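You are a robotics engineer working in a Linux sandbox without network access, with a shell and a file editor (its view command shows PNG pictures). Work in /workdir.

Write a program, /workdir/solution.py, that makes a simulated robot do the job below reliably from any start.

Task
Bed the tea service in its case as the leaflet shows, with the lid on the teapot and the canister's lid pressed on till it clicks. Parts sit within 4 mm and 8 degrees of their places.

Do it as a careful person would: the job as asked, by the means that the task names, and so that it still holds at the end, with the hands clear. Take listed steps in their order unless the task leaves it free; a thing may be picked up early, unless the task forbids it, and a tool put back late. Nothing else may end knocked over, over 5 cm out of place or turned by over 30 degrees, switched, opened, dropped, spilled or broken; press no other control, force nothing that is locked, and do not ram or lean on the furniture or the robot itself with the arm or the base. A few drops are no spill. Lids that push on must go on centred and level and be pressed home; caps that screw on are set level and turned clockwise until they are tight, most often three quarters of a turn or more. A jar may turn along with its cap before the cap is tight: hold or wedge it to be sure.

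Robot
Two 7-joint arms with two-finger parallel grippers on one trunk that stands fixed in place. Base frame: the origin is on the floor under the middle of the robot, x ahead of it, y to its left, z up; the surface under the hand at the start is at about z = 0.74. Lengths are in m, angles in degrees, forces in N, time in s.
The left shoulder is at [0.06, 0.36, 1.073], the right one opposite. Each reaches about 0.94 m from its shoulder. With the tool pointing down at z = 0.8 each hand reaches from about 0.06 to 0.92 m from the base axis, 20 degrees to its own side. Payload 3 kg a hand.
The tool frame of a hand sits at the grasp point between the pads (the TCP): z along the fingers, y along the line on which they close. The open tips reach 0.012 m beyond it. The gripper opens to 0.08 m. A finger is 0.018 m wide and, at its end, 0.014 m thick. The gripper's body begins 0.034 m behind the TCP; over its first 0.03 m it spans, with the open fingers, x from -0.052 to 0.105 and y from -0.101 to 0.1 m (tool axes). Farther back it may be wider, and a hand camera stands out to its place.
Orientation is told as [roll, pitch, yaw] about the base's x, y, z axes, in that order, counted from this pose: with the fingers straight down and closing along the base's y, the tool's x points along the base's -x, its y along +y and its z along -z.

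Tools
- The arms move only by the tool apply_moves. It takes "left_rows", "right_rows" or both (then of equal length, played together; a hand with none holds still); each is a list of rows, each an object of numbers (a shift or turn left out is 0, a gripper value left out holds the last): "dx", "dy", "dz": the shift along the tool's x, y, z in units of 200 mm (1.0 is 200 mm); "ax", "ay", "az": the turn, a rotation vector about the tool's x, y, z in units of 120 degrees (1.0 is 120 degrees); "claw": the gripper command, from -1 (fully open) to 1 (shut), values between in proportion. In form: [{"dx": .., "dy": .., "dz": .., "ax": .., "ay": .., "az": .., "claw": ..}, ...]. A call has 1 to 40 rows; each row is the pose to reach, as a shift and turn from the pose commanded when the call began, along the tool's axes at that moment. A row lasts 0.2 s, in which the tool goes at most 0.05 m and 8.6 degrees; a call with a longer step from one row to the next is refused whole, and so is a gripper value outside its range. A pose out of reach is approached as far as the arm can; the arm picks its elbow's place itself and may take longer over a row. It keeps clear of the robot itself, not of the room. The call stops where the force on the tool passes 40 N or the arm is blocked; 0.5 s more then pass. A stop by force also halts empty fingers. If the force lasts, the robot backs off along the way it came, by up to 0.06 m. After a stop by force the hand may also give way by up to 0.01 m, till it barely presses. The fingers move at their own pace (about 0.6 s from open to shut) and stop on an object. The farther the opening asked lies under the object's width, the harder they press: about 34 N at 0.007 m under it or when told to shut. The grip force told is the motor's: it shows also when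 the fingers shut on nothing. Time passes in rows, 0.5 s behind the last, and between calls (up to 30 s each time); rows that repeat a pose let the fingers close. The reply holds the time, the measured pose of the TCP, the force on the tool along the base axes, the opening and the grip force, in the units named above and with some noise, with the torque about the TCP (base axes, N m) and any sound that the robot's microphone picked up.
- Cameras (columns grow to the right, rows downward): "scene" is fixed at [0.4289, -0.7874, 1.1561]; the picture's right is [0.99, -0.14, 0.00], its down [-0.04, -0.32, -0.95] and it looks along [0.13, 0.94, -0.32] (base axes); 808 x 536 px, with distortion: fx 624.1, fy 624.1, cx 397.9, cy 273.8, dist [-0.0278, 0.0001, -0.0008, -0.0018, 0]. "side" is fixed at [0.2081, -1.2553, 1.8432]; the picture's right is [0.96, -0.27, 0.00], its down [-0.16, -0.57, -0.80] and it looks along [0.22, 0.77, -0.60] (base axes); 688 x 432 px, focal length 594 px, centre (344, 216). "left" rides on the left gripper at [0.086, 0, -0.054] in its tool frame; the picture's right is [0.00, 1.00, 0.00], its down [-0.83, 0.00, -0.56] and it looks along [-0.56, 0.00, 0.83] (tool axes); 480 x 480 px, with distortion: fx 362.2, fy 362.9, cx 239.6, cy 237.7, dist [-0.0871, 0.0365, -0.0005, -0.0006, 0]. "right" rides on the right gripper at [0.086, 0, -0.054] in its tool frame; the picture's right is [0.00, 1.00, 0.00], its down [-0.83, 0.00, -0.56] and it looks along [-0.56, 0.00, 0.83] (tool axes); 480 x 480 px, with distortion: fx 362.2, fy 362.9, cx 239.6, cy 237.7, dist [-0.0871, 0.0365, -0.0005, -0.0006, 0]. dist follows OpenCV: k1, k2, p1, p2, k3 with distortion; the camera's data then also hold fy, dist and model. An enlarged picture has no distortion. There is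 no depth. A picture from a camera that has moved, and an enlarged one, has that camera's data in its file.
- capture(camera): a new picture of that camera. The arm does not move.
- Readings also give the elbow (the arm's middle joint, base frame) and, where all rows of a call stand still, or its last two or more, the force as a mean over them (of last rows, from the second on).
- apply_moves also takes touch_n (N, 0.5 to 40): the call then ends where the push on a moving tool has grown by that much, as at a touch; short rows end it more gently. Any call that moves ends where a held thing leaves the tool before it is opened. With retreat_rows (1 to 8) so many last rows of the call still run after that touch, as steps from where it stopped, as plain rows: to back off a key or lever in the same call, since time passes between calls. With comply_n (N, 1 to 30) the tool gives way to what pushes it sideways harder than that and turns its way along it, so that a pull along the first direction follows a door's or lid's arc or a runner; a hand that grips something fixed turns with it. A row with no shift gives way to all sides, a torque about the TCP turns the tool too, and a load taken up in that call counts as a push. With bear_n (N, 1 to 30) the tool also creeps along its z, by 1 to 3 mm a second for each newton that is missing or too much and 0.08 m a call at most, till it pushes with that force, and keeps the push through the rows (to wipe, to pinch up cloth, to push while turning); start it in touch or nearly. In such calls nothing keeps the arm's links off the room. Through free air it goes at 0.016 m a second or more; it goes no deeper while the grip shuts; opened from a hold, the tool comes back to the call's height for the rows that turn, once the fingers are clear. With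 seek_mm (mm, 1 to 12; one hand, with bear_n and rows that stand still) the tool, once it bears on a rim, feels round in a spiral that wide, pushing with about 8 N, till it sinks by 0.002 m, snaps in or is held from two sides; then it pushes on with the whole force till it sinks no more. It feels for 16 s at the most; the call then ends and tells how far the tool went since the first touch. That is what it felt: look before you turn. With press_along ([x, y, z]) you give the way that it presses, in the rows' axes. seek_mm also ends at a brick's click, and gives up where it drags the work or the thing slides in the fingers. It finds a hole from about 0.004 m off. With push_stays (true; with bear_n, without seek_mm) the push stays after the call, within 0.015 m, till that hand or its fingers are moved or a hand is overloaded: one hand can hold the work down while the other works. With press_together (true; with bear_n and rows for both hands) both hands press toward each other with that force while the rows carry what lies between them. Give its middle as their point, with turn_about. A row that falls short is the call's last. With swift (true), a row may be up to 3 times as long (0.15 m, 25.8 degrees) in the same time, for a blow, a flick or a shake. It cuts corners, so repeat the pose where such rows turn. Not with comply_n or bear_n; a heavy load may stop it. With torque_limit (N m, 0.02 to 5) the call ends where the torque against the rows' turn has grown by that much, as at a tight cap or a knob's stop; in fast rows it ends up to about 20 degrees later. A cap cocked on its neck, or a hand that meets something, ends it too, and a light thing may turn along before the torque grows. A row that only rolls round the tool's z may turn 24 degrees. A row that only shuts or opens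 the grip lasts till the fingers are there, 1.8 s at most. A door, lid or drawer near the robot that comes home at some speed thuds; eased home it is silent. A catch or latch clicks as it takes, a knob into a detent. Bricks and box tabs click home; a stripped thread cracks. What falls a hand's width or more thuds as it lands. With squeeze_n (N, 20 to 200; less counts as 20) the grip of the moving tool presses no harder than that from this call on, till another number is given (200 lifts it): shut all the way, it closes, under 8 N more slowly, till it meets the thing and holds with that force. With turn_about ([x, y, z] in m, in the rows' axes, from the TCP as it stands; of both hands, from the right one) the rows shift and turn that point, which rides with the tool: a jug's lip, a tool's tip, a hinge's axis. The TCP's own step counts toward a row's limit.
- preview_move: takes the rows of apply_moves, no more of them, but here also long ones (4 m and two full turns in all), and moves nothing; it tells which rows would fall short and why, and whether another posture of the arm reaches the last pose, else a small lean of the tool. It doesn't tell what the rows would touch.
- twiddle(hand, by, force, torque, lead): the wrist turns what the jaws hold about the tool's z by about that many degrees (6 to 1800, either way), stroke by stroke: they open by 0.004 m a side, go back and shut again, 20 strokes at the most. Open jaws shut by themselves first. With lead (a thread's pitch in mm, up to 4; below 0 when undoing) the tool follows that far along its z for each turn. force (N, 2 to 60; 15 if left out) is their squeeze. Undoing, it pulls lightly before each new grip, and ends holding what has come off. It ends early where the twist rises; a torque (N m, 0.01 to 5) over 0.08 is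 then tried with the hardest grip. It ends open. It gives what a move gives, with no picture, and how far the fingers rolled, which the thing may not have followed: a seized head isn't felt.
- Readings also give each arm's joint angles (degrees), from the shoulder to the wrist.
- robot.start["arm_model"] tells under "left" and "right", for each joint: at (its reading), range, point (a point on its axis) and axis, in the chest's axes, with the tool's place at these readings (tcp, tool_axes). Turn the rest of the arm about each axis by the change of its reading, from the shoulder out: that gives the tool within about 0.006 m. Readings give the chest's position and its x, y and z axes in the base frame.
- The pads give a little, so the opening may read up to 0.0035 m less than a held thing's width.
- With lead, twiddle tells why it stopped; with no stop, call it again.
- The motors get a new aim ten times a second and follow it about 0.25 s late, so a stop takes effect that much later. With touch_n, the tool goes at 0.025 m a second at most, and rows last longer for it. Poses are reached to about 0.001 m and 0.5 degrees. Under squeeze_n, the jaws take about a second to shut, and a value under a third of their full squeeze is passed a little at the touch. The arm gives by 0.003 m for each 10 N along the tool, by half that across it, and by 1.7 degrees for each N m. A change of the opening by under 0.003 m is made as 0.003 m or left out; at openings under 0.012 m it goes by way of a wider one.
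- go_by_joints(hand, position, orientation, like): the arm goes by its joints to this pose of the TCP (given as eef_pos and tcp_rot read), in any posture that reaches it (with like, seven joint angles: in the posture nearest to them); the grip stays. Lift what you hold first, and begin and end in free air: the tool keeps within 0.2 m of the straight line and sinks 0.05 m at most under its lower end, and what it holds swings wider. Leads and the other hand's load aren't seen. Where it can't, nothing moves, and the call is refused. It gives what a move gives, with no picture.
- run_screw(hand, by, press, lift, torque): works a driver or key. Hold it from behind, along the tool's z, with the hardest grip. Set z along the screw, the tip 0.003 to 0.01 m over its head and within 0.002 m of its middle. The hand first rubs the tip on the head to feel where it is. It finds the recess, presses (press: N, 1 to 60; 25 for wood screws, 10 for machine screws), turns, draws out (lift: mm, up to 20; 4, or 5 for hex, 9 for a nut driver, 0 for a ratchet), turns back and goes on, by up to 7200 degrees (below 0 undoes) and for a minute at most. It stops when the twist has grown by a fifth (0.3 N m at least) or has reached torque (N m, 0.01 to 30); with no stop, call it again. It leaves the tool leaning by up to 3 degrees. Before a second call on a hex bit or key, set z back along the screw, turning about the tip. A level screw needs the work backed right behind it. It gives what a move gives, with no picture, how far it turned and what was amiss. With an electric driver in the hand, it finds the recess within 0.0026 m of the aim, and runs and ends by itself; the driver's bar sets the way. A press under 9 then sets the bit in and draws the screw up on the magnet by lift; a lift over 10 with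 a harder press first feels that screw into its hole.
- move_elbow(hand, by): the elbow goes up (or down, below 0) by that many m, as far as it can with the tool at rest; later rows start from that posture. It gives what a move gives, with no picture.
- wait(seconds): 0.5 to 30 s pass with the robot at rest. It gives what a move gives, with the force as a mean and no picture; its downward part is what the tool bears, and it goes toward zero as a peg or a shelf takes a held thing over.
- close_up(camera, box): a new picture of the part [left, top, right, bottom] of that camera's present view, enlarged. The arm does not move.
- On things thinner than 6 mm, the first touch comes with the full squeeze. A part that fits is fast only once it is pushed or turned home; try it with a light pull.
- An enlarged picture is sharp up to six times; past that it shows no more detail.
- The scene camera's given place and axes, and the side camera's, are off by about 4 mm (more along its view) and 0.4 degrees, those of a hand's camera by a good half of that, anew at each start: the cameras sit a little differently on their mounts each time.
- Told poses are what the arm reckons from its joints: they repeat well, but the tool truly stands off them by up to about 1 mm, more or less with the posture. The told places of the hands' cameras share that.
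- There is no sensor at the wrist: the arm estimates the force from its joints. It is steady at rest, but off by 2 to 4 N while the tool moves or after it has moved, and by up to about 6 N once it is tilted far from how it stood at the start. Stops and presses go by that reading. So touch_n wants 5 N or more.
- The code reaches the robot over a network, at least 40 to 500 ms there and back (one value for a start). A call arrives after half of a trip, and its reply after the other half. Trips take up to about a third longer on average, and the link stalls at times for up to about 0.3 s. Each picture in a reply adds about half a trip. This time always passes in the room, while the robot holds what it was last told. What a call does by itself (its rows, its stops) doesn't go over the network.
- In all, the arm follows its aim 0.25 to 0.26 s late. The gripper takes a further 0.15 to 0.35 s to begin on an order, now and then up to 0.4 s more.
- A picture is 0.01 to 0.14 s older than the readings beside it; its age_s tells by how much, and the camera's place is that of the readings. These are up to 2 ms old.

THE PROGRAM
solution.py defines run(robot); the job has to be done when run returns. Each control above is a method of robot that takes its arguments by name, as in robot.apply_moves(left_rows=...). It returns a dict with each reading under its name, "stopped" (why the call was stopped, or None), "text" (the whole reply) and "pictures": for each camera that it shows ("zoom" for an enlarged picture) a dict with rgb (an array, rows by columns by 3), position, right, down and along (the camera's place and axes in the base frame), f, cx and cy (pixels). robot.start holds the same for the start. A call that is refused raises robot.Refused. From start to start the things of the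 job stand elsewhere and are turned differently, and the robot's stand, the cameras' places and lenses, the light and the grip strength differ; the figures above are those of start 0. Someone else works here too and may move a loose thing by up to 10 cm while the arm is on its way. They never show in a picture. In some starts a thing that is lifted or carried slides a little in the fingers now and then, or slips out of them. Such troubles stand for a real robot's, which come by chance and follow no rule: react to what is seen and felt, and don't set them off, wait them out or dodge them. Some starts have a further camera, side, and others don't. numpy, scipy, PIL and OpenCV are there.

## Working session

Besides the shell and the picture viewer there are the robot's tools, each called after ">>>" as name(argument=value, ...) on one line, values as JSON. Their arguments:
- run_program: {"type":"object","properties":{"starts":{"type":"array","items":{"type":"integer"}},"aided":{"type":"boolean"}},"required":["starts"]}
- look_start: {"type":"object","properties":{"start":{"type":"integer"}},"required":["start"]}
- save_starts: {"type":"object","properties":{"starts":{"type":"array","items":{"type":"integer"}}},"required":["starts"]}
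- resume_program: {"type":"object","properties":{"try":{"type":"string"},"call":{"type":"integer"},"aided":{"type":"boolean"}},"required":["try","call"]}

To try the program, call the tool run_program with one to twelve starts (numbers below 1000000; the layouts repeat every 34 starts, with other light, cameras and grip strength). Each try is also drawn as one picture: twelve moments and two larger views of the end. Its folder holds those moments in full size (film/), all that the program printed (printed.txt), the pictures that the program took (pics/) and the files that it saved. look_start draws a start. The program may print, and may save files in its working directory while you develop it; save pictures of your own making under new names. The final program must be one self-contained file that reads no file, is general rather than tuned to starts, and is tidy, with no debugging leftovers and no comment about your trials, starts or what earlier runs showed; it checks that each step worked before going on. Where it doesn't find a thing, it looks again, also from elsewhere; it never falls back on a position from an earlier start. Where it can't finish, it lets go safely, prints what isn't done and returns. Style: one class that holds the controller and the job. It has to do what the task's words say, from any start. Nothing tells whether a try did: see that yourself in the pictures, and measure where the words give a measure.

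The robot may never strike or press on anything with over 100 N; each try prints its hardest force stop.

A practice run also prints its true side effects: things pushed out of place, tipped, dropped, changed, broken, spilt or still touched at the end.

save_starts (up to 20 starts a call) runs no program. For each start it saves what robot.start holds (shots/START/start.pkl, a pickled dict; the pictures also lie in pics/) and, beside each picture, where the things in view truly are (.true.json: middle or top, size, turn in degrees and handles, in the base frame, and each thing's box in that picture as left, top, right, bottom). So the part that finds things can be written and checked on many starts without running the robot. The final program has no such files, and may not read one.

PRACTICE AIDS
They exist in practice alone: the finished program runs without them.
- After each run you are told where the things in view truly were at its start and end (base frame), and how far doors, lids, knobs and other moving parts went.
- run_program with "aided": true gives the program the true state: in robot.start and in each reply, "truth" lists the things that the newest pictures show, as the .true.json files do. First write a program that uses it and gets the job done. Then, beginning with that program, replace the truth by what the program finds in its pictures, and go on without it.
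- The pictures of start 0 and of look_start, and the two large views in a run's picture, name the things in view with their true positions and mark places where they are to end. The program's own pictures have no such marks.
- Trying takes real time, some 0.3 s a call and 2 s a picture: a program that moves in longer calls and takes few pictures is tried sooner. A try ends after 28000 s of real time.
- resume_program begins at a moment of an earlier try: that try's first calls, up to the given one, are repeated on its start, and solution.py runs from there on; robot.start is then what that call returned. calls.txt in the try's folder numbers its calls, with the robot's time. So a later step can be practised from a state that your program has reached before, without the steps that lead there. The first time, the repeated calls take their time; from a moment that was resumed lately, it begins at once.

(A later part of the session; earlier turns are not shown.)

```bash
cd /workdir && wc -l src/*.py solution.py && cat tools/build.sh && cat src/50_job.py
```

```text
   321 src/10_models.py
   244 src/20_vision.py
   174 src/30_finding.py
   120 src/40_hands.py
   775 src/50_job.py
  1634 solution.py
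  3268 total
#!/bin/bash
cd /workdir; cat src/*.py > solution.py
if [ "$1" = dev ]; then cat tools/hook.py >> solution.py; fi
if [ -n "$2" ]; then cat tools/tip.py >> solution.py; echo "TIPS = $2" >> solution.py; fi
python -c "import solution" && wc -l solution.py


# ---------------------------------------------------------------- the job

CARRY = 85 * MM
TOUCH = 7.0
WORKPLACE = (0.5, 0.0)
LOOKOUTS = [("left", 0.5, 0.33), ("left", 0.8, 0.3), ("right", 0.8, -0.15), ("right", 0.5, -0.2),
            ("right", 0.45, 0.0), ("right", 0.75, -0.4), ("left", 0.75, 0.1), ("left", 0.7, 0.55),
            ("left", 0.4, 0.5), ("right", 0.4, -0.4)]


class TeaPacker:
    """Drives the two arms and beds the tea service with them.

    A LookupError means that something is not as it was thought to be; the step is then
    taken up again from what can be seen. A RuntimeError ends the job.
    """

    def __init__(self, robot):
        self.robot = robot
        self.reading = robot.start
        self.aim = {hand: self.tool(hand) for hand in SIDES}
        self.mount = {hand: np.eye(4) for hand in SIDES}
        self.wide = {hand: [robot.start["pictures"][hand]] for hand in SIDES}
        self.white = {}
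        self.active = self.case = self.leaflet = self.held = self.stray = self.last_seen = None
        self.case_known = self.clicked = False
        self.surveys = 0
        self.loose = []
        self.bedded = {}
        self.upset = set()
        self.doubted = []
        self.checked = {}

    # ------------------------------------------------------------ moving

    def tool(self, hand):
        axes = Rotation.from_euler("xyz", self.reading[hand + "_tcp_rot"], degrees=True)
        return pose(self.reading[hand + "_eef_pos"], axes.as_matrix() @ DOWN)

    def opening(self, hand):
        return self.reading[hand + "_gripper_width"]

    def play(self, hand, path, opening=None, **limits):
        """Moves along these poses; False where the arm was stopped or fell short."""
        claw = {} if opening is None else {"claw": 1 - 2 * min(opening / OPEN, 1)}
        halted = False
        while path and not halted:
            start = self.aim[hand]
            count = 40 if all(angle_between(start, p) < 165 for p in path[:40]) else 20
            piece, path = path[:count], path[count:]
            rows = [{**as_row(inverse(start) @ p), **claw} for p in piece]
            self.reading = self.robot.apply_moves(**{hand + "_rows": rows}, **limits)
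            self.clicked |= "snap" in self.reading["text"]
            halted = bool(self.reading["stopped"]) or "out of reach" in self.reading["text"]
            # Rows count from the commanded pose, which the reading shows unless it presses.
            tool, pressing = self.tool(hand), limits or piece[-1] is start
            if halted or "bear_n" in limits:
                self.aim[hand] = tool
            elif np.linalg.norm((tool - piece[-1])[:3, 3]) < 2.2 * MM:
                self.aim[hand] = between(piece[-1], tool, 0.35)
            else:
                self.aim[hand] = piece[-1] if pressing else tool
            self.check_grip()
        return not halted

    def check_grip(self):
        part = self.held
        if part and ("left the tool" in self.reading["text"]
                     or self.opening(part.hand) < 0.6 * part.width):
            self.held = None
            self.lose(part, self.tool(part.hand), "slipped out of the fingers")

    def move(self, hand, goal, step=0.04, **limits):
        return self.play(hand, straight(self.aim[hand], goal, step), **limits)

    def set_fingers(self, hand, opening):
        return self.play(hand, [self.aim[hand]], opening)

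    def open_fingers(self, hand, opening):
        """Opens the fingers, easing off a little each time that something stops them."""
        for _ in range(5):
            if self.set_fingers(hand, opening) and self.opening(hand) > opening - 3 * MM:
                return
            self.move(hand, shifted(self.aim[hand], 1.5 * MM * UP))
        raise RuntimeError(f"the {hand} fingers do not open")

    def lift(self, hand, height=CARRY):
        """Raises the hand till it and its load are this far over the table."""
        points = hand_points(self.opening(hand))
        if self.held and self.held.hand == hand:
            points = np.vstack([points, *solids_of(self.held.kind, self.held.pose)])
        rise = TABLE + height - place(self.aim[hand], points)[:, 2].min()
        if rise > 2 * MM:
            self.move(hand, shifted(self.aim[hand], rise * UP), 0.025)

    def travel(self, hand, goal, opening=None):
        """Takes the other hand out of the way, and this one to a pose in free air."""
        for other in set(SIDES) - {hand}:
            self.park(other)
        self.active = hand
        if abs(self.reading[hand + "_joint angles"][0]) > 80 and not self.held:
            self.untwist(hand)
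        for height in (CARRY, 2 * CARRY):
            self.lift(hand, height)
            self.swing_to(hand, goal, opening)
            if apart(self.aim[hand], goal) < 6 * MM and angle_between(self.aim[hand], goal) < 4:
                return
        raise LookupError(f"the {hand} hand did not get there")

    def swing_to(self, hand, goal, opening=None):
        """Swings the hand about its shoulder, drawing it in on the way if that is needed."""
        start, end = to_polar(hand, self.aim[hand]), to_polar(hand, goal)
        routes = []
        for limit in (1.0, 0.7, 0.55):
            near = [np.r_[min(values[0], limit), values[1:]] for values in (start, end)]
            stops = [start, *near, end]
            path = [p for a, b in zip(stops, stops[1:]) for p in swing(hand, a, b, 0.04)]
            margin = min((min(self.leaflet_gap(place(p, hand_points(OPEN))) - 15 * MM,
                              0.714 - stretch(hand, p), 0) for p in path[1:-1]), default=0)
            routes.append((margin, path))
        self.play(hand, max(routes, key=lambda route: route[0])[1] + [goal], opening)

    def park(self, hand):
        rest = from_polar(hand, (0.42, 42 * SIDES[hand], 1.03, 0, 0, 0))
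        if apart(self.aim[hand], rest) > 0.02:
            self.lift(hand, 0.12)
            self.swing_to(hand, rest)

    def untwist(self, hand):
        """Brings an arm whose shoulder has wound itself up back to its usual posture."""
        self.park(hand)
        with contextlib.suppress(self.robot.Refused):
            self.reading = self.robot.go_by_joints(
                hand=hand, position=list(self.reading[hand + "_eef_pos"]),
                orientation=list(self.reading[hand + "_tcp_rot"]), like=UNTWISTED)
            self.aim[hand] = self.tool(hand)

    # ------------------------------------------------------------ looking

    def look(self, hand, wide=False):
        picture = self.robot.capture(camera=hand)["pictures"][hand]
        if wide:
            self.wide[hand].append(picture)
            self.white[hand] = table_colour(self.wide[hand])
        view = make_view(picture, self.white[hand], self.mount[hand])
        return without(view, fingers(self.tool(hand), self.opening(hand)))

    def viewpoints(self, hand, point, distance, pitches):
        """The tool's poses from which this hand can look down at a point, with their yaws."""
        for yaw, pitch in itertools.product(range(0, 360, 15), pitches):
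            tool = looking_at(point, distance, yaw, pitch)
            points = place(tool, hand_points(OPEN))
            clear = self.leaflet_gap(points) > 0.03 and points[:, 0].max() < 0.95
            if clear and reaches(hand, tool):
                yield yaw, tool

    def views_of(self, point, distance, yaws):
        """Looks down at a point along each of these yaws in turn, as nearly as a hand can."""
        for share in (0, 0.15, 0.3, 1):
            nearer = point + share * np.r_[np.array(WORKPLACE) - point[:2], 0]
            options = [(hand, yaw, tool) for hand in SIDES
                       for yaw, tool in self.viewpoints(hand, nearer, distance, (10, -5, 25))]
            if options:
                break
        for wish in yaws if options else ():
            hand, _, tool = min(options, key=lambda option: abs(wrap(option[1] - wish))
                                + 40 * (option[0] != self.active))
            self.travel(hand, tool, OPEN)
            yield self.look(hand)

    def bedded_parts(self, but=None):
        return [Record(kind=SHAPES[STEPS[step][0]], pose=self.case @ at)
                for step, at in self.bedded.items() if step != but]

    def missing(self):
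        """The names of the parts that are neither bedded nor known to lie somewhere."""
        names = [name for step, (name, _, _) in enumerate(STEPS) if step not in self.bedded]
        for part in self.loose:
            names.remove(part.name)
        return names

    def forget(self, part):
        self.loose = [other for other in self.loose if other is not part]

    def lose_track(self, part, last_seen):
        self.forget(part)
        self.upset.add(part.name)
        self.last_seen = np.r_[last_seen[:2, 3], TABLE]

    def lose(self, part, last_seen, why):
        self.lose_track(part, last_seen)
        raise LookupError(f"the {part.name} {why}")

    def survey(self):
        """Looks over the table from above until everything is found."""
        views, self.stray, self.last_seen = [], None, None
        self.surveys += 1
        for hand, x, y in LOOKOUTS:
            self.travel(hand, looking_at((x, y, TABLE), 0.46, 0, 25 if x < 0.6 else 15), OPEN)
            views.append(self.look(hand, wide=True))
            if len(views) >= 4 and self.take_stock(views):
                break
        if self.case is None:
            raise RuntimeError("the case was not found")
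        self.upset.update(self.missing())
        self.note_parts(views)
        if not self.case_known:
            self.case_known = any([self.calibrate(hand) for hand in reversed(SIDES)])
        if self.missing():
            self.last_seen = self.case[:3, 3]

    def take_stock(self, views):
        """Finds the case, the leaflet and the parts in these views; False if any is missing."""
        if not self.case_known:
            score, case = search(views, CASE, range(0, 360, 3))
            if score < 0.45:
                return False
            self.case = case
        bare = [without(view, [place(self.case, CASE.solid)] + bodies(self.bedded_parts()))
                for view in views]
        score, leaflet = search(bare, LEAFLET, range(-135, -44, 3))
        if score > 0.25:
            self.leaflet = leaflet
        self.loose = []
        self.note_parts(views)
        return not self.missing()

    def look_again(self):
        """Looks from several sides round the place where a part was lost."""
        point, self.last_seen = self.last_seen, None
        bearing = to_polar(self.active, pose(point))[1]
        known, lost, views = self.loose, self.missing(), []
        for view in self.views_of(point, 0.36, bearing + np.array([0, -100, 100])):
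            self.loose = list(known)
            views.append(view)
            self.note_parts(views)
            if not self.missing() and all(part.score > 0.7 and not part.kind.tilt
                                          for part in self.loose[len(known):]):
                return
        for name in lost if views else ():
            self.stray = self.find_on_case(views, name, known)
            if self.stray:
                self.loose = known
                return

    def find_on_case(self, views, name, known):
        """A part that has fallen on the case or leans on it, with the point to grip it at."""
        kind = SHAPES[name]
        on_table = [part for part in self.loose[len(known):] if part.name == name]
        if any(agreement(views, part) > CONVINCING for part in on_table):
            return None
        alike = [part for part in known + self.bedded_parts()
                 if kind.colour in ("yellow", part.kind.colour)]
        bare = [without(view, bodies(alike)) for view in views]
        if kind.on_foam:
            at = find_lump(bare, kind, self.case)
        else:
            flat = [kind, FALLEN[name][-1]]
            at = find_flat(bare, flat, self.case, FOAM)
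            if at is None:
                at = find_flat(views, flat, self.case, TALL_PARTS)
        leaning = [part.pose for part in on_table if part.kind.height > (WALL + 8) * MM
                   and self.case_gap(part.pose[:3, 3:].T) < 20 * MM]
        if at is None and not leaning:
            return None
        at = leaning[0] if at is None else at
        z = max(at[2, 3], TABLE + (WALL + 1.5) * MM + TIP)
        lengthwise = 90 if name == "scoop" else 0
        return Record(name=name, kind=kind, pose=upright(*at[:2, 3], z, yaw_of(at) + lengthwise))

    def note_parts(self, views):
        """Adds the missing parts that these views show to the loose ones."""
        masked = bodies(self.bedded_parts() + self.loose) + [place(self.case, CASE.solid)]
        if self.leaflet is not None:
            masked.append(place(self.leaflet, LEAFLET.solid))
        views, spotted = [without(view, masked) for view in views], []
        for view, name in itertools.product(views, sorted(set(self.missing()))):
            kinds = [SHAPES[name]] + (FALLEN[name] if name in self.upset else [])
            spotted += [part for part in spot_parts(view, name, kinds) if part.score > 0.42]
        spotted.sort(key=lambda part: agreement(views, part) if self.upset else part.score)
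        for part in reversed(spotted):
            free = all(apart(part.pose, other.pose) > 32 * MM for other in self.loose)
            if free and part.name in self.missing():
                self.loose.append(part)

    def calibrate(self, hand):
        """Measures the case from three sides, and so how the camera sits on the hand."""
        options = [tool for x in (-0.06, 0, 0.06) for distance in (0.23, 0.3) for _, tool in
                   self.viewpoints(hand, place(self.case, (x, 0, FOAM * MM)), distance, [0])]
        options.sort(key=lambda tool: to_polar(hand, tool)[3])
        sightings = []
        for share in (0.15, 0.5, 0.85) if options else ():
            self.travel(hand, options[int(share * len(options))], OPEN)
            view = without(self.look(hand), bodies(self.loose + self.bedded_parts()))
            guess = slide(view, CASE, self.case, 10 * MM)[1]
            found = fit(view, CASE, guess, (6, 6, 4, 0.5, 0.5, 3))
            if found.quality > 0.6:
                sightings.append((view, found))
        if not sightings:
            return False
        mount, case, miss = fit_mount(sightings, self.case)
        if miss < 2:
            self.mount[hand], self.case = mount, case
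        return miss < 2

    def follow_case(self, view):
< truncated lines 322-484 >
...t in self.free_spots(part, part.pose, self.seat(step)):
            turns = sorted((self.best_turn(hand, kind, grip, spot, [yaw], columns, False)
                            for yaw in range(0, 360, 30)))
            for cost, yaw in turns[:8 if kind.period else 1]:
                moved = Record(kind=kind, pose=spot @ upright(0, 0, 0, yaw))
                if cost < 3 and self.direct_plan(moved, step):
                    return moved.pose
        return None

    def righting_spot(self):
        """Where the held part is let go, tipped as far toward upright as the hand can tip it."""
        part, columns = self.held, self.columns()
        level = round(righting_pitch(part.kind, part.pose))
        for pitch in range(min(level, 90), -1, -1):
            tool = tool_at((0, 0, 0), 0, 0, pitch)
            foot = np.vstack(solids_of(part.kind, tool @ part.pose))[:, 2].min()
            heel = place(tool, hand_points(OPEN))[:, 2].min()
            if heel > foot or level - pitch >= part.kind.topples:
                break
        height = max(-foot, 3.5 * MM - heel)
        for spot in self.free_spots(part, part.home, pose((0.5, 0.1 * SIDES[part.hand], 0))):
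            for aside in (0, -20, 20, -40, 40):
                yaw = to_polar(part.hand, spot)[1] + aside
                tool = tool_at(place(spot, height * UP), yaw, 0, pitch)
                if self.cost(part.hand, tool, part.kind, OPEN, columns, False) < 2:
                    return tool @ part.pose
        raise LookupError(f"there is no room to right the {part.name}")

    def plan(self, part, step):
        """Which hand takes the part how, and where it is set down first if it has to be."""
        plan = self.direct_plan(part, step)
        if plan:
            return plan
        for option in self.pick_options(part)[:6]:
            spot = self.stopover(option.hand, part, option.grip, step)
            if spot is not None:
                return Record(hand=option.hand, grip=option.grip, cost=option.cost + 10, spot=spot)
        return None

    # ------------------------------------------------------------ handling

    def pick(self, part, hand, grip):
        """Grips a part and lifts it."""
        kind, planned = part.kind, part.pose
        self.travel(hand, shifted(planned @ grip, CARRY * UP), kind.width + 18 * MM)
        self.follow_part(hand, part, 20 * MM)
        if apart(part.pose, planned) > 12 * MM or angle_between(part.pose, planned) > 12:
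            raise LookupError(f"the {part.name} has shifted")
        self.move(hand, shifted(part.pose @ grip, (CARRY - 10 * MM) * UP))
        for _ in range(3):
            goal = part.pose @ grip
            if not self.move(hand, goal, 4.5 * MM, touch_n=TOUCH):
                self.lose(part, part.pose, "is in the fingers' way")
            if place(goal, EYE)[2] > TABLE + kind.height + 20 * MM:
                self.follow_part(hand, part, 5 * MM)
            if apart(part.pose @ grip, goal) < 2 * MM:
                break
        if not self.set_fingers(hand, 0) or abs(self.opening(hand) - kind.width) > 5 * MM:
            self.open_fingers(hand, kind.width + 18 * MM)
            self.lose(part, part.pose, "is not between the fingers")
        self.forget(part)
        inside = inverse(self.tool(hand)) @ part.pose
        off_middle = place(inside, (kind.grip - 7 * MM) * UP)[1]
        self.held = Record(name=part.name, kind=kind, hand=hand, home=part.pose, width=kind.width,
                           pose=shifted(inside, (0, -off_middle, 0)))
        self.lift(hand)
        self.follow_held()

    def fish_out(self):
        """Takes a part that lies anyhow on the case to the table, to be looked for there."""
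        part, self.stray = self.stray, None
        kind, columns, options = part.kind, self.columns(), []
        widest = kind.columns[kind.columns[:, 2] == kind.columns[:, 2].max()]
        for hand, heading, (x, y, radius, _), room, in_case in itertools.product(
                SIDES, kind.headings, widest, (30, 20, 10), (False, True)):
            tool = part.pose @ tool_at((x, y, 0), heading)
            opening = min(2 * radius + room * MM, OPEN)
            cost = self.cost(hand, tool, kind, opening, columns, in_case)
            cost += math.hypot(x, y) / (8 * MM) + 8 * in_case - room / 5
            options.append((cost, hand, tool, opening))
        cost, hand, tool, opening = min(options, key=lambda option: option[0])
        spots = self.free_spots(part, part.pose, pose((0.5, 0.1 * SIDES[hand], 0)))
        if cost == math.inf or not spots:
            raise LookupError(f"the {part.name} can't be taken off the case")
        self.travel(hand, shifted(tool, CARRY * UP), opening)
        if not self.move(hand, tool, 4.5 * MM, touch_n=TOUCH):
            self.move(hand, shifted(self.aim[hand], 3 * MM * UP))
        if not self.set_fingers(hand, 0) or self.opening(hand) < 2 * MM:
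            self.open_fingers(hand, opening)
            self.lose(part, part.pose, "is not between the fingers")
        inside = pose((0, 0, TIP + MM), tool_at((0, 0, 0), 0)[:3, :3])
        home = spots[0] @ upright(0, 0, 0, to_polar(hand, spots[0])[1])
        self.held = Record(name=part.name, kind=kind, hand=hand, home=home,
                           width=self.opening(hand), pose=inside)
        self.lift(hand, 2 * CARRY)
        self.set_down(home)
        self.lose_track(self.loose[-1], home)

    def drag(self, part):
        """With the shut fingertips on its top, draws a part that can't be gripped as it lies
        toward more room and, if it lies on its side, toward its foot."""
        kind, columns, options = part.kind, self.columns(but=part), []
        top = place(part.pose, (kind.height + TIP - 6 * MM) * UP)
        for hand, yaw, way in itertools.product(SIDES, range(0, 360, 15), range(0, 360, 30)):
            tool, shift = tool_at(top, yaw), turn((yaw_of(part.pose) + way) * UP)[:, 0] * 35 * MM
            cost = sum(self.cost(hand, at, kind, 0, columns, False)
                       for at in (tool, shifted(tool, shift)))
            gain = 200 * min(self.room_at(top + shift, columns), 0.07)
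            gain += 3 * (kind.tilt % 180 > 0) * math.cos(math.radians(way))
            options.append((cost - gain, hand, tool, shift))
        cost, hand, tool, shift = min(options, key=lambda option: option[0])
        if cost < math.inf:
            self.travel(hand, shifted(tool, CARRY * UP), 0)
            self.move(hand, shifted(tool, 20 * MM * UP), 4.5 * MM, touch_n=TOUCH)
            self.move(hand, tool, 2 * MM, touch_n=TOUCH)
            if self.move(hand, shifted(self.aim[hand], -1.5 * MM * UP)):
                self.move(hand, shifted(self.aim[hand], shift), 3 * MM, touch_n=3 * TOUCH)
            self.lift(hand)

    def tool_for(self, at, height=0.0):
        """The tool's pose that holds the part this high over a pose."""
        return shifted(at, height * UP) @ inverse(self.held.pose)

    def let_go(self, room):
        """Opens the fingers by so much more than the part's width, and draws them off it."""
        part, self.held = self.held, None
        self.open_fingers(part.hand, part.kind.width + room)
        self.lift(part.hand, CARRY + 10 * MM)

    def set_down(self, spot):
        """Stands the held part on the table."""
        part, hand = self.held, self.held.hand
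        self.travel(hand, self.tool_for(spot, CARRY))
        self.follow_held()
        if self.move(hand, self.tool_for(spot, 35 * MM), 4.5 * MM, touch_n=TOUCH):
            self.move(hand, self.tool_for(spot, -MM), 2 * MM, touch_n=TOUCH)
        self.loose.append(Record(name=part.name, kind=part.kind, pose=spot))
        self.let_go(18 * MM)

    def insert(self, step):
        """Lowers the held part into its seat, and lets go once it is all the way down."""
        part, hand, host = self.held, self.held.hand, STEPS[step][2]
        _, yaw = self.seat_turn(hand, part.kind, inverse(part.pose), step)
        floor = self.seat(step)[2, 3]
        mouth = self.seat(step - 1)[2, 3] + SHAPES[host].height if host else TABLE + FOAM * MM
        near = mouth - floor + 8 * MM

        def above(height, x=0, y=0):
            return self.tool_for(self.seat(step) @ upright(x * MM, y * MM, 0, yaw), height)

        def measure():
            view = self.follow_held()
            self.follow_case(view)
            if host:
                self.follow_bedded(view, step - 1)

        self.travel(hand, above(TABLE + CARRY - floor))
        measure()
        for aside in ((0, 0), (0, 0), (0, 0), (1.3, 0), (-1.3, 0), (0, 1.3), (0, -1.3)):
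            before = above(near)
            self.move(hand, before, 4.5 * MM, touch_n=TOUCH)
            measure()
            if np.linalg.norm((above(near) - before)[:3, 3]) > 2 * MM:
                continue
            tips = place(above(0), hand_points(part.kind.width))[:, 2].min()
            lowest = max(-1.5 * MM, TABLE + (FOAM + 1.3) * MM - tips)
            self.move(hand, above(near - 4 * MM, *aside))
            self.move(hand, above(lowest, *aside), 2 * MM, touch_n=TOUCH)
            if self.tool(hand)[2, 3] - above(max(lowest, 0))[2, 3] < part.kind.proud:
                self.bedded[step] = inverse(self.case) @ self.tool(hand) @ part.pose
                self.let_go(7 * MM)
                return
            self.lift(hand, floor + near - TABLE)
        raise LookupError(f"the {part.name} does not go in")

    def press_lid(self, hand, step):
        """Presses the middle of the canister's lid with the shut fingers till it is home."""
        top = place(self.seat(step), (SHAPES["canister lid"].height + TIP) * UP)
        tool = tool_at(top, yaw_of(self.aim[hand][:3, :3] @ DOWN))
        self.set_fingers(hand, 0)
        for _ in range(2):
            self.move(hand, shifted(tool, 8 * MM * UP), 0.02)
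            self.move(hand, shifted(tool, -2 * MM * UP), 2 * MM, touch_n=TOUCH)
            self.play(hand, [self.aim[hand]] * 12, bear_n=28)
            if not self.clicked:
                self.move(hand, shifted(tool, -25 * MM * UP), 1.2 * MM, touch_n=35)
            self.move(hand, shifted(tool, 8 * MM * UP), 0.02)
            if self.clicked:
                break
        self.lift(hand, CARRY + 10 * MM)
        self.open_fingers(hand, 50 * MM)

    def confirm(self, step):
        """Checks that a part sits in its seat; if not, it is to be bedded anew, twice at most."""
        name, seat = STEPS[step][0], self.seat(step)
        views = self.views_of(seat[:3, 3], 0.25, (0, -80, 80))
        for view in itertools.chain([self.look(self.active)], views):
            self.follow_case(view)
            if self.follow_bedded(view, step):
                self.checked[step] = True
                return
        if self.doubted.count(step) == 2 or (name == "canister lid" and self.clicked):
            self.checked[step] = False
            return
        self.doubted.append(step)
        kind, believed = SHAPES[name], self.case @ self.bedded.pop(step)
        part = Record(name=name, kind=kind, pose=believed @ pose(kind.grip * UP))
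        self.lose_track(part, seat)
        self.look_again()
        if name in self.missing() and not self.stray:
            self.stray = part

    # ------------------------------------------------------------ the whole job

    def advance(self, step):
        """Takes a step's part once: to its seat, or to where a hand can take it there."""
        name = STEPS[step][0]
        parts = [part for part in self.loose if part.name == name]
        if parts[0].kind is SHAPES["teapot"]:
            self.read_heading(parts[0])
        plans = [pair for pair in ((self.plan(part, step), part) for part in parts) if pair[0]]
        if not plans:
            if name in self.upset:
                self.drag(parts[0])
            self.lose(parts[0], parts[0].pose, "can't be gripped where it was seen")
        plan, part = min(plans, key=lambda pair: pair[0].cost)
        self.pick(part, plan.hand, plan.grip)
        if plan.spot is not None:
            self.set_down(plan.spot)
        elif part.kind.tilt:
            spot = self.righting_spot()
            self.set_down(spot)
            self.lose_track(self.loose[-1], spot)
        else:
            self.clicked &= name != "canister lid"
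            self.insert(step)
            if name == "canister lid":
                self.press_lid(plan.hand, step)

    def work_on(self, step):
        """Does whatever comes next toward a step, from the state that things are in."""
        if self.held:
            self.set_down(self.held.home)
        elif not self.case_known:
            self.survey()
        elif self.stray:
            self.fish_out()
        elif self.last_seen is not None:
            self.look_again()
        elif step in self.bedded:
            self.confirm(step)
        elif any(part.name == STEPS[step][0] for part in self.loose):
            self.advance(step)
        else:
            self.survey()

    def complete(self, step):
        """Keeps at a step till it is done; what fails again and again is seen to afresh."""
        setbacks = self.surveys = 0
        for _ in range(50):
            if step in self.checked or self.surveys > 5:
                break
            try:
                self.work_on(step)
            except LookupError as trouble:
                print("Trying again:", trouble)
                setbacks += 1
                self.case_known &= setbacks % 3 > 0
        if step not in self.checked:
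            raise RuntimeError(f"the {STEPS[step][0]} could not be bedded")

    def finish(self):
        """Sets down what is held, draws the hands back and tells what is not done."""
        try:
            if self.held:
                self.set_down(self.held.home)
            for hand in SIDES:
                self.park(hand)
        except (LookupError, RuntimeError, self.robot.Refused) as trouble:
            print("Stopped:", trouble)
        for step, (name, _, _) in enumerate(STEPS):
            if step not in self.bedded:
                print(f"Not done: the {name} is not in its place.")
            elif not self.checked.get(step):
                print(f"Not confirmed: the {name} went in but was not seen to sit right.")
            elif name == "canister lid" and not self.clicked:
                print("Not done: the canister's lid did not click.")

    def run(self):
        """Goes through the steps, and then once more to see that all still sit. A part that has
        its lid on is told by the lid."""
        try:
            for step in range(len(STEPS)):
                self.complete(step)
            for step, (name, _, _) in enumerate(STEPS):
                if name + " lid" not in SHAPES:
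                    del self.checked[step]
                    self.complete(step)
        except (RuntimeError, self.robot.Refused) as trouble:
            print("Stopped:", trouble)
        self.finish()


def run(robot):
    TeaPacker(robot).run()
```

```bash
cd /workdir && sed -n 320,486p src/50_job.py
```

```text
    def single_out(self, part, view):
        """The view without the other loose parts that stand before this one or have its colour."""
        return without(view, bodies(other for other in self.loose if other is not part and (
            other.kind.colour == part.kind.colour
            or apart(other.pose, view.camera) < apart(part.pose, view.camera))))

    def read_heading(self, part):
        """Tells the teapot's spout from its handle, looking at it from the side."""
        sides = sorted((wrap(yaw_of(part.pose) + side) for side in (90, -90)), key=abs)
        for view in self.views_of(place(part.pose, 20 * MM * UP), 0.25, [*sides, sides[0] / 2]):
            view = self.single_out(part, view)
            found = fit_standing(view, part.kind, part.pose, 20 * MM)
            if likeness(view, part.kind, found) > 0.45 and found.lead > 0.12:
                part.pose = found.pose
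                return
        self.lose(part, part.pose, "is not where it was")

    def follow_part(self, hand, part, reach):
        """Measures a loose part again."""
        view = self.single_out(part, self.look(hand))
        found = fit_standing(view, part.kind, part.pose, reach)
        if likeness(view, part.kind, found) < 0.35 and found.quality < 0.65:
            self.lose(part, part.pose, "is not where it was")
        part.pose = found.pose

    def follow_held(self):
        """Measures how the held part sits in the fingers, and gives the view past it."""
        part = self.held
        view, tool = self.look(part.hand), self.tool(part.hand)
        found = fit_held(view, part.kind, tool, part.pose)
        if found.quality > 0.5:
            part.pose = inverse(tool) @ found.pose
        else:
            self.set_fingers(part.hand, 0)
        return without(view, solids_of(part.kind, tool @ part.pose))

    def follow_bedded(self, view, step):
        """Measures a bedded part again; False unless it is seen to sit as it should."""
        kind, seat = SHAPES[STEPS[step][0]], self.seat(step)
        guess = upright(*seat[:3, 3], yaw_of(self.case @ self.bedded[step]))
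        shown = Record(**{**vars(kind), "sunk": TABLE + FOAM * MM - seat[2, 3]})
        found = fit(view, shown, guess, (1.5, 1.5, 1.5, 2, 2, 4 if kind.period else 0.01), 3 * MM)
        off = place(found.pose, kind.height / 2 * UP) - place(seat, kind.height / 2 * UP)
        askew = kind.period and abs(wrap(yaw_of(inverse(seat) @ found.pose), kind.period))
        sits = (found.quality > kind.plain and found.share > 0.4
                and np.linalg.norm(off) < 3 * MM and max(tilt_of(found.pose), askew) < 4.5)
        if sits:
            self.bedded[step] = inverse(self.case) @ found.pose
        return sits

    # ------------------------------------------------------------ planning

    def leaflet_gap(self, points):
        if self.leaflet is None:
            return 1.0
        x, y, z = place(inverse(self.leaflet), points).T
        return np.max([np.abs(x) - 0.21, z - 0.265, 0.5 * z - 0.866 * y], axis=0).min()

    def case_gap(self, points):
        x, y, z = place(inverse(self.case), points).T
        return np.max([np.abs(x) - 0.145, np.abs(y) - 0.09, z - WALL * MM], axis=0).min()

    def columns(self, but=None):
        """Upright cylinders (x, y, radius, top) that cover the parts."""
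        rows = [np.array([(0.0, 0.0, 0.0, 0.0)])]
        for part in self.loose + self.bedded_parts():
            if part is not but:
                x, y, radius, top = part.kind.columns.T
                middles = place(part.pose, np.c_[x, y, top])
                rows.append(np.c_[middles[:, :2], radius, middles[:, 2]])
        return np.vstack(rows)

    def cost(self, hand, tool, kind, opening, columns, in_case):
        """How awkward it is to hold a part with the tool here; infinite if it can't be done."""
        if not (reaches(hand, tool) and 0.225 < stretch(hand, shifted(tool, CARRY * UP)) < 0.711):
            return math.inf
        points = place(tool, hand_points(opening))
        gap = min(column_gap(points, columns), self.leaflet_gap(points) - 8 * MM,
                  1.0 if in_case else self.case_gap(points))
        if gap < 1.5 * MM or points[:, 2].min() < TABLE + 0.5 * MM:
            return math.inf
        eye, middle = place(tool, [EYE, (0, 0, kind.grip * 0.7)])
        in_sight = column_gap(np.linspace(eye, middle, 8)[:-2], columns)
        return (8 * MM / gap + 2 * (in_sight < 10 * MM) + 30 * max(points[:, 0].max() - 0.97, 0)
                + (to_polar(hand, tool)[3] / 150) ** 2 + 40 * max(stretch(hand, tool) - 0.69, 0))

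    def seat(self, step):
        """Where the foot of a step's part belongs."""
        _, spot, host = STEPS[step]
        x, y, z = np.array(spot) * MM
        if host:
            x, y = self.bedded[step - 1][:2, 3]
        return self.case @ upright(x, y, z)

    def best_turn(self, hand, kind, grip, spot, yaws, columns, in_case):
        """The cost and the yaw at which a part held in this grip is best set down at a spot."""
        opening = kind.width + (7 if in_case else 18) * MM
        return min((self.cost(hand, spot @ upright(0, 0, 0, yaw) @ grip, kind, opening, columns,
                              in_case), yaw) for yaw in yaws)

    def seat_turn(self, hand, kind, grip, step):
        columns, seat, yaws = self.columns(), self.seat(step), range(0, 360, kind.period or 15)
        columns = columns[np.linalg.norm(columns[:, :2] - seat[:2, 3], axis=1) > 10 * MM]
        return self.best_turn(hand, kind, grip, seat, yaws, columns, True)

    def pick_options(self, part, upright_only=False):
        columns, kind = self.columns(but=part), part.kind
        options = [Record(hand=hand, grip=grip, lean=lean, cost=lean / 8 + self.cost(
            hand, part.pose @ grip, kind, kind.width + 18 * MM, columns, False))
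            for grip, lean in grips_of(kind) if not (upright_only and lean) for hand in SIDES]
        return sorted((o for o in options if o.cost < math.inf), key=lambda o: o.cost)

    def direct_plan(self, part, step):
        """The best grip that takes a part straight to its seat, or that rights a fallen one."""
        kind, plans = part.kind, []
        if kind.tilt:
            for option in self.pick_options(part):
                pitch = righting_pitch(kind, inverse(option.grip))
                if pitch < max(kind.tilt, 90) + 1:
                    plans.append((option.cost + max(pitch - 60, 0) / 3, option))
        else:
            choices = self.pick_options(part, True)
            for hand in SIDES:
                options = [o for o in choices if o.hand == hand]
                plans += [(o.cost + self.seat_turn(hand, kind, o.grip, step)[0], o)
                          for o in (options if kind.period else options[:1])]
        cost, best = min(plans, key=lambda pair: pair[0], default=(math.inf, None))
        if cost == math.inf:
            return None
        return Record(hand=best.hand, grip=best.grip, cost=cost, spot=None)

    def room_at(self, point, columns):
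        """How far a point on the table is from the nearest thing or from the table's edge."""
        foot = np.array([(*point[:2], TABLE)])
        return min(column_gap(foot, columns), self.case_gap(foot), self.leaflet_gap(foot),
                   point[0] - TABLE_EDGE)

    def free_spots(self, part, *near):
        """Places on the table with room for a part, the handiest first."""
        columns, spots = self.columns(but=part), []
        for x, y in itertools.product(np.arange(0.33, 0.76, 0.03), np.arange(-0.42, 0.52, 0.03)):
            room = self.room_at((x, y), columns)
            if room > 45 * MM + np.abs(part.kind.columns[:, :2]).max():
                spot = upright(x, y, TABLE)
                spots.append((sum(apart(spot, at) for at in near) - 4 * min(room, 0.11), spot))
        return [spot for _, spot in sorted(spots, key=lambda pair: pair[0])]

    def stopover(self, hand, part, grip, step):
        """A place on the table that this grip reaches and from which the part can go on."""
        columns, kind = self.columns(but=part), part.kind
        for spot in self.free_spots(part, part.pose, self.seat(step)):
            turns = sorted((self.best_turn(hand, kind, grip, spot, [yaw], columns, False)
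                            for yaw in range(0, 360, 30)))
            for cost, yaw in turns[:8 if kind.period else 1]:
                moved = Record(kind=kind, pose=spot @ upright(0, 0, 0, yaw))
                if cost < 3 and self.direct_plan(moved, step):
                    return moved.pose
        return None

    def righting_spot(self):
        """Where the held part is let go, tipped as far toward upright as the hand can tip it."""
        part, columns = self.held, self.columns()
        level = round(righting_pitch(part.kind, part.pose))
        for pitch in range(min(level, 90), -1, -1):
            tool = tool_at((0, 0, 0), 0, 0, pitch)
            foot = np.vstack(solids_of(part.kind, tool @ part.pose))[:, 2].min()
```

```bash
cd /workdir && cat src/10_models.py
```

```text
"""Beds a tea service in its case, in the order and arrangement that the leaflet shows.

The hand cameras find the case and the parts by colour and by fitting their known
shapes to the edges in the picture. Each part is measured again before it is gripped,
in the fingers just above its place, and after it has been let go.

Poses are 4 x 4 matrices in the base frame; lengths are in m and angles in degrees.
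A part's own frame lies in the middle of its foot, with z up.
"""
import contextlib
import itertools
import math
from types import SimpleNamespace as Record

import cv2
import numpy as np
from scipy import ndimage
from scipy.optimize import least_squares
from scipy.spatial.transform import Rotation

MM = 0.001
TABLE, TABLE_EDGE = 0.74, 0.2
UP = np.array([0.0, 0.0, 1.0])


# ---------------------------------------------------------------- poses

def pose(position=(0, 0, 0), axes=np.eye(3)):
    matrix = np.eye(4)
    matrix[:3, :3], matrix[:3, 3] = axes, position
    return matrix


def turn(vector):
    return Rotation.from_rotvec(np.array(vector, float), degrees=True).as_matrix()


def turn_of(axes):
    return Rotation.from_matrix(axes).as_rotvec(degrees=True)


def upright(x, y, z, yaw=0.0):
    return pose((x, y, z), turn(yaw * UP))


def shifted(matrix, shift):
    return pose(matrix[:3, 3] + shift, matrix[:3, :3])


def place(matrix, points):
    """Points given in the frame of a pose, told in the base frame."""
    return np.asarray(points) @ matrix[:3, :3].T + matrix[:3, 3]


def inverse(matrix):
    return np.linalg.inv(matrix)


def yaw_of(matrix):
    return math.degrees(math.atan2(matrix[1, 0] - matrix[0, 1], matrix[0, 0] + matrix[1, 1]))


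def tilt_of(matrix):
    return math.degrees(math.acos(np.clip(matrix[2, 2], -1, 1)))


def angle_between(a, b):
    return float(np.linalg.norm(turn_of(a[:3, :3].T @ b[:3, :3])))


def between(a, b, share):
    """The pose that lies this share of the way from a to b."""
    rotation = turn_of(b[:3, :3] @ a[:3, :3].T)
    return pose(a[:3, 3] + (b - a)[:3, 3] * share, turn(rotation * share) @ a[:3, :3])


def apart(a, b):
    """The level distance between two poses."""
    return float(np.linalg.norm(a[:2, 3] - b[:2, 3]))


def wrap(angle, period=360):
    return (angle + period / 2) % period - period / 2


def unit(vectors):
    return vectors / (np.linalg.norm(vectors, axis=-1, keepdims=True) + 1e-12)


# ---------------------------------------------------------------- shapes (given in mm)

# The change of colour on crossing an edge outward, where the table's colour is grey.
# EITHER stands for any change.
BRIGHTER = np.array([1.0, 1.0, 1.0]) / 3
DARKER = -BRIGHTER
OFF_RED = np.array([-1.0, 1.3, -0.3])
EITHER = np.zeros(3)


def circle(radius, z, count=48, middle=(0, 0)):
    angles = np.linspace(0, 2 * np.pi, count, endpoint=False)
    return np.c_[middle[0] + radius * np.cos(angles), middle[1] + radius * np.sin(angles),
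                 np.full(count, z)]


def lathe(profile):
    return np.vstack([circle(radius, z) for radius, z in profile]) * MM


def block(xs, ys, zs):
    return np.array(list(itertools.product(xs, ys, zs)), float) * MM


def edge(points, outward, along, contrast, facing=UP):
    """Points on an edge that shows to a camera on the side that it is facing."""
    columns = np.asarray(points) * MM, outward, along, contrast, facing
    return np.hstack([np.broadcast_to(c, (len(points), 3)) for c in columns])


def ring(radius, z, contrast, count=48, middle=(0, 0), slope=0):
    """A round edge on a face that slopes outward by this many degrees."""
    radial = circle(1, 0, count)
    sin, cos = math.sin(math.radians(slope)), math.cos(math.radians(slope))
    return edge(circle(radius, z, count, middle), cos * radial - sin * UP, np.cross(UP, radial),
                contrast, sin * radial + cos * UP)


def line(start, end, outward, contrast, count, facing=UP):
    start, end = np.array(start, float), np.array(end, float)
    points = start + np.linspace(0.1, 0.9, count)[:, None] * (end - start)
    return edge(points, outward, unit(end - start), contrast, facing)


def tube(path):
    """A bent tube in the plane y = 0, from (x, z, radius) along its middle."""
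    path = np.array(path, float)
    fine = np.linspace(0, len(path) - 1, 3 * len(path))
    x, z, radius = (np.interp(fine, np.arange(len(path)), c) * MM for c in path.T)
    return np.c_[x, 0 * x, z], radius


def shape(solid, edges, colour, outline=None, **facts):
    """What the program knows of a thing.

    solid      points round its body
    pieces     the convex bodies that it consists of
    tubes      its limbs
    columns    upright cylinders (x, y, radius, top) that cover it
    period     of its turn, 0 if it is round
    colour     its colour; tint is the share of it that has it
    on_foam    the colour that tells it from the foam, None if only its edges do
    outline    the contrast along its silhouette, up to the height belly
    sunk       the height up to which it is hidden
    plain      the share of its edges that has to show when it sits in its seat
    grip       the TCP's height over its foot; width is taken across the grip
    headings   those that the hand may have on it
    proud      how far short of its seat it may stop when it is in
    rests      the tilts at which it may lie after a fall; tilt is the one that it has
    topples    the tilt to which it has to be brought lest it fall back
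    """
    radius, top = np.linalg.norm(solid[:, :2], axis=1).max(), solid[:, 2].max()
    facts = {"pieces": [solid], "tubes": [], "columns": np.array([(0, 0, radius, top)]),
             "period": 0, "tint": 0.75, "on_foam": colour, "belly": math.inf, "sunk": -1,
             "plain": 0.66, "headings": range(0, 360, 15), "proud": 3.5 * MM, "rests": (),
             "tilt": 0, "topples": 180, **facts}
    return Record(solid=solid, edges=np.vstack(edges), colour=colour, outline=outline,
                  height=top, **facts)


def teapot():
    body = lathe([(18, 0), (23.5, 4), (27.7, 10), (29, 16), (29.5, 21), (28.7, 27), (26.8, 33),
                  (23.2, 38.5), (19.8, 42.4)])
    spout = tube([(28, 21, 4.4), (37, 24.5, 4), (42, 34, 3.4), (48.5, 40, 2.7)])
    handle = tube([(-26, 32.5, 3), (-41, 34, 3), (-46, 31, 3), (-48.5, 24.5, 3), (-47, 19, 3),
                   (-43, 15.5, 3), (-28, 10.5, 3)])
    return shape(body, [ring(17.4, 42.4, BRIGHTER)], "red", EITHER, tubes=[spout, handle],
                 grip=30 * MM, width=57.4 * MM, period=360, rests=(180,),
                 headings=(0, 20, 40, 140, 160, 180, 200, 220, 320, 340),
                 columns=np.array([(0, 0, 29, 43), (-40, 0, 12, 38), (40, 0, 12, 43)]) * MM)


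def teapot_lid():
    edges = [ring(5.5, 13.3, EITHER, 16, slope=80), ring(5.3, 23, EITHER, 16)]
    pieces = [lathe([(20, 6.3), (20, 8.4), (13, 12), (6, 13.5)]), lathe([(14.8, 0), (14.8, 6.3)]),
              lathe([(6.3, 13.5), (6.3, 22), (5, 23)])]
    return shape(np.vstack(pieces), edges, "red", EITHER, pieces=pieces, belly=9.5 * MM,
                 grip=25.5 * MM, width=12.6 * MM, plain=0.5, proud=2.5 * MM, rests=(132,),
                 columns=np.array([(0, 0, 20, 12), (0, 0, 7, 23)]) * MM)


def pitcher():
    body = lathe([(17.4, 0), (22.5, 4), (24.7, 12), (25.2, 20), (25, 29), (23.4, 56.1)])
    edges = [ring(20.8, 56, BRIGHTER, slope=60), ring(23.4, 56.1, EITHER, 24)]
    return shape(body, edges, "green", EITHER, belly=30 * MM, grip=42 * MM, width=48.5 * MM,
                 rests=(92, 180))


def canister():
    body = lathe([(23.2, 0), (24.1, 1), (24.1, 42.2), (20.5, 50.5), (19, 52)])
    edges = [ring(20.5, 50.5, EITHER)] + [
        ring(24.1, z, side * OFF_RED, 24, slope=90)
        for z, side in ((39.1, 1), (37.7, -1), (6.9, 1), (5.1, -1))]
    return shape(body, edges, "red", OFF_RED, belly=42.3 * MM, tint=0.3, grip=42 * MM,
                 width=48 * MM, on_foam="red or white", rests=(90, 180))


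def canister_lid():
    edges = [ring(23.9, 12, DARKER, slope=80), ring(20.7, 0, DARKER, slope=180)]
    return shape(lathe([(23.9, 0), (23.9, 12), (23.1, 13)]), edges, "yellow", EITHER,
                 grip=14.5 * MM, width=48.6 * MM, on_foam=None, plain=0.6, proud=4.5 * MM,
                 rests=(90, 180), topples=60)


def cup(colour):
    body = lathe([(12.9, 0), (18.5, 7), (20.4, 13), (21.2, 19), (21.5, 35.1)])
    return shape(body, [ring(19.2, 35.1, BRIGHTER), ring(21.5, 35.1, EITHER, 24)], colour, EITHER,
                 belly=30 * MM, grip=34 * MM, width=42.5 * MM, rests=(63, 88, 180))


def scoop():
    arc = np.radians(np.linspace(-104, 104, 15))
    radial = np.c_[np.sin(arc), 0 * arc, -np.cos(arc)]
    body = np.vstack([(0, y, 13) + 13 * radial for y in (-40, 40)]) * MM
    edges = []
    for side in (-1, 1):
        across, end, low = (side, 0, 0), (0, side, 0), radial[3:-3]
        edges += [line((side * x, -40, 16.3), (side * x, 40, 16.3), across, contrast, 14)
                  for x, contrast in ((9, BRIGHTER), (12.3, EITHER))]
        edges += [line((x - 1.25, side * 40, 16.3), (x + 1.25, side * 40, 16.3), end, EITHER, 3)
                  for x in (-10.7, 10.7)]
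        edges += [edge((0, side * 40, 12.8) + 9.7 * low, end, np.cross(low, end), EITHER, -low)]
    return shape(body, edges, "yellow", grip=20.5 * MM, width=26 * MM, period=180,
                 headings=(90, 270), on_foam="tan", proud=1.2 * MM, rests=(180,),
                 columns=np.array([(0, y, 16, 16) for y in range(-30, 31, 15)]) * MM)


def tipped(kind, tilt, spin=0, **facts):
    """The shape of a part that has fallen over by this angle, with its top toward -x,
    and has rolled about its own axis by spin."""
    axes = turn((0, -tilt, 0)) @ turn((spin - kind.headings[0]) * UP)
    solid = kind.solid @ axes.T
    _, y, z = solid.T
    middle = solid[np.abs(y) > y.max() - 0.6 * MM].mean(axis=0)
    rest = pose((-middle[0], 0, -z.min()), axes)
    sole = ring(kind.solid[kind.solid[:, 2].argmin(), 0] / MM, 0, EITHER, 24, slope=180)
    edges = kind.edges if kind.period else np.vstack([kind.edges, sole])
    points, outward, along, contrast, facing = np.split(edges, 5, axis=1)
    edges = edge(place(rest, points) / MM, outward @ axes.T, along @ axes.T, contrast,
                 facing @ axes.T)
    period = kind.period if tilt == 180 else 360
    facts.setdefault("headings", range(0, 360, 180 if period else 15))
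    if kind.tubes:
        facts["columns"] = kind.columns
    return shape(place(rest, kind.solid), [edges], kind.colour, EITHER, tint=kind.tint, tilt=tilt,
                 pieces=[place(rest, piece) for piece in kind.pieces],
                 tubes=[(place(rest, path), radius) for path, radius in kind.tubes],
                 grip=max(middle[2] - z.min() + 5 * MM, np.ptp(z) - 20 * MM, 14.5 * MM),
                 width=2 * y.max(), period=period, topples=kind.topples, **facts)


SHAPES = {"teapot": teapot(), "teapot lid": teapot_lid(), "pitcher": pitcher(),
          "canister": canister(), "canister lid": canister_lid(), "white cup": cup("white"),
          "green cup": cup("green"), "scoop": scoop()}
FALLEN = {name: [tipped(kind, tilt) for tilt in kind.rests] for name, kind in SHAPES.items()}
# A teapot on its side mostly rolls onto its handle, and the fingers have to pass beside the
# spout. Where it stays on its belly, no grip rights it.
FALLEN["teapot"] += [tipped(SHAPES["teapot"], tilt, side * spin, headings=side * np.array(headings))
                     for tilt, spin, headings in ((67, 55, (45, 225)), (90, 90, ()))
                     for side in (-1, 1)]

# The case: x along its long side, the teapot's spout toward +x.
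FOAM, WALL, TALL_PARTS = 30, 32.5, 66
POCKETS = [(-72, 40, 30), (25, 40, 26), (100, 40, 25),
           (-108, -45, 22), (-53, -45, 22), (2, -45, 22), (57, -45, 22)]


def case():
    edges = [ring(r, FOAM, BRIGHTER, 32, (x, y)) for x, y, r in POCKETS]
    edges[0] = edges[0][np.abs(edges[0][:, 4]) > 0.3]
    for side in (-1, 1):
        x, y = np.array([(side, 0, 0), (0, side, 0)])
        edges += [
            line((-126, 40 + side * 4.9, FOAM), (-102, 40 + side * 4.9, FOAM), y, BRIGHTER, 6),
            line((112 + side * 14, -81, FOAM), (112 + side * 14, 1, FOAM), x, BRIGHTER, 16),
            line((98, side * 41 - 40, FOAM), (126, side * 41 - 40, FOAM), y, BRIGHTER, 6)]
        for z, way in ((FOAM, -1), (WALL, 1)):
            edges += [line((side * 142, -90, z), (side * 142, 90, z), x, DARKER, 16, way * x),
                      line((-150, side * 87, z), (150, side * 87, z), y, DARKER, 24, way * y)]
    x, y = np.mgrid[-160:161:4, -104:105:4].reshape(2, -1)
    foam = (np.abs(x) < 142) & (np.abs(y) < 87) & ((np.abs(x - 112) > 14) | (np.abs(y + 40) > 41))
    for pocket_x, pocket_y, radius in POCKETS:
        foam &= np.hypot(x - pocket_x, y - pocket_y) > radius
    return shape(block((-145, 145), (-90, 90), (0, WALL)), edges, "foam", grip=FOAM * MM,
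                 period=360, marks=np.c_[x, y, 0 * x + FOAM] * MM, marked=foam)


def leaflet():
    """A sloping sheet, x along its foot, with two yellow drawings in its lowest row."""
    x, run = np.mgrid[-204:205:4, 6:93:17].reshape(2, -1)
    drawn = (run > 15) & (run < 80) & (np.abs(np.abs(x - 3) - 98) < 55)
    return Record(solid=block((-210, 210), (0, 195), (0,)).tolist()
                  + block((-210, 210), (150,), (265,)).tolist(), colour="gold",
                  marks=np.c_[x, run * 0.5, run * 0.866] * MM, marked=drawn)


CASE, LEAFLET = case(), leaflet()

# The leaflet's steps: the part, its seat in the case (x, y, z of the foot), what it goes on.
STEPS = [
    ("teapot", (-72, 40, 12), None),
    ("teapot lid", (-72, 40, 49.5), "teapot"),
    ("pitcher", (25, 40, 12), None),
    ("canister", (100, 40, 12), None),
    ("canister lid", (100, 40, 56), "canister"),
    ("white cup", (-108, -45, 12), None),
    ("green cup", (-53, -45, 12), None),
    ("green cup", (2, -45, 12), None),
    ("white cup", (57, -45, 12), None),
    ("scoop", (112, -40, 23), None),
]
```

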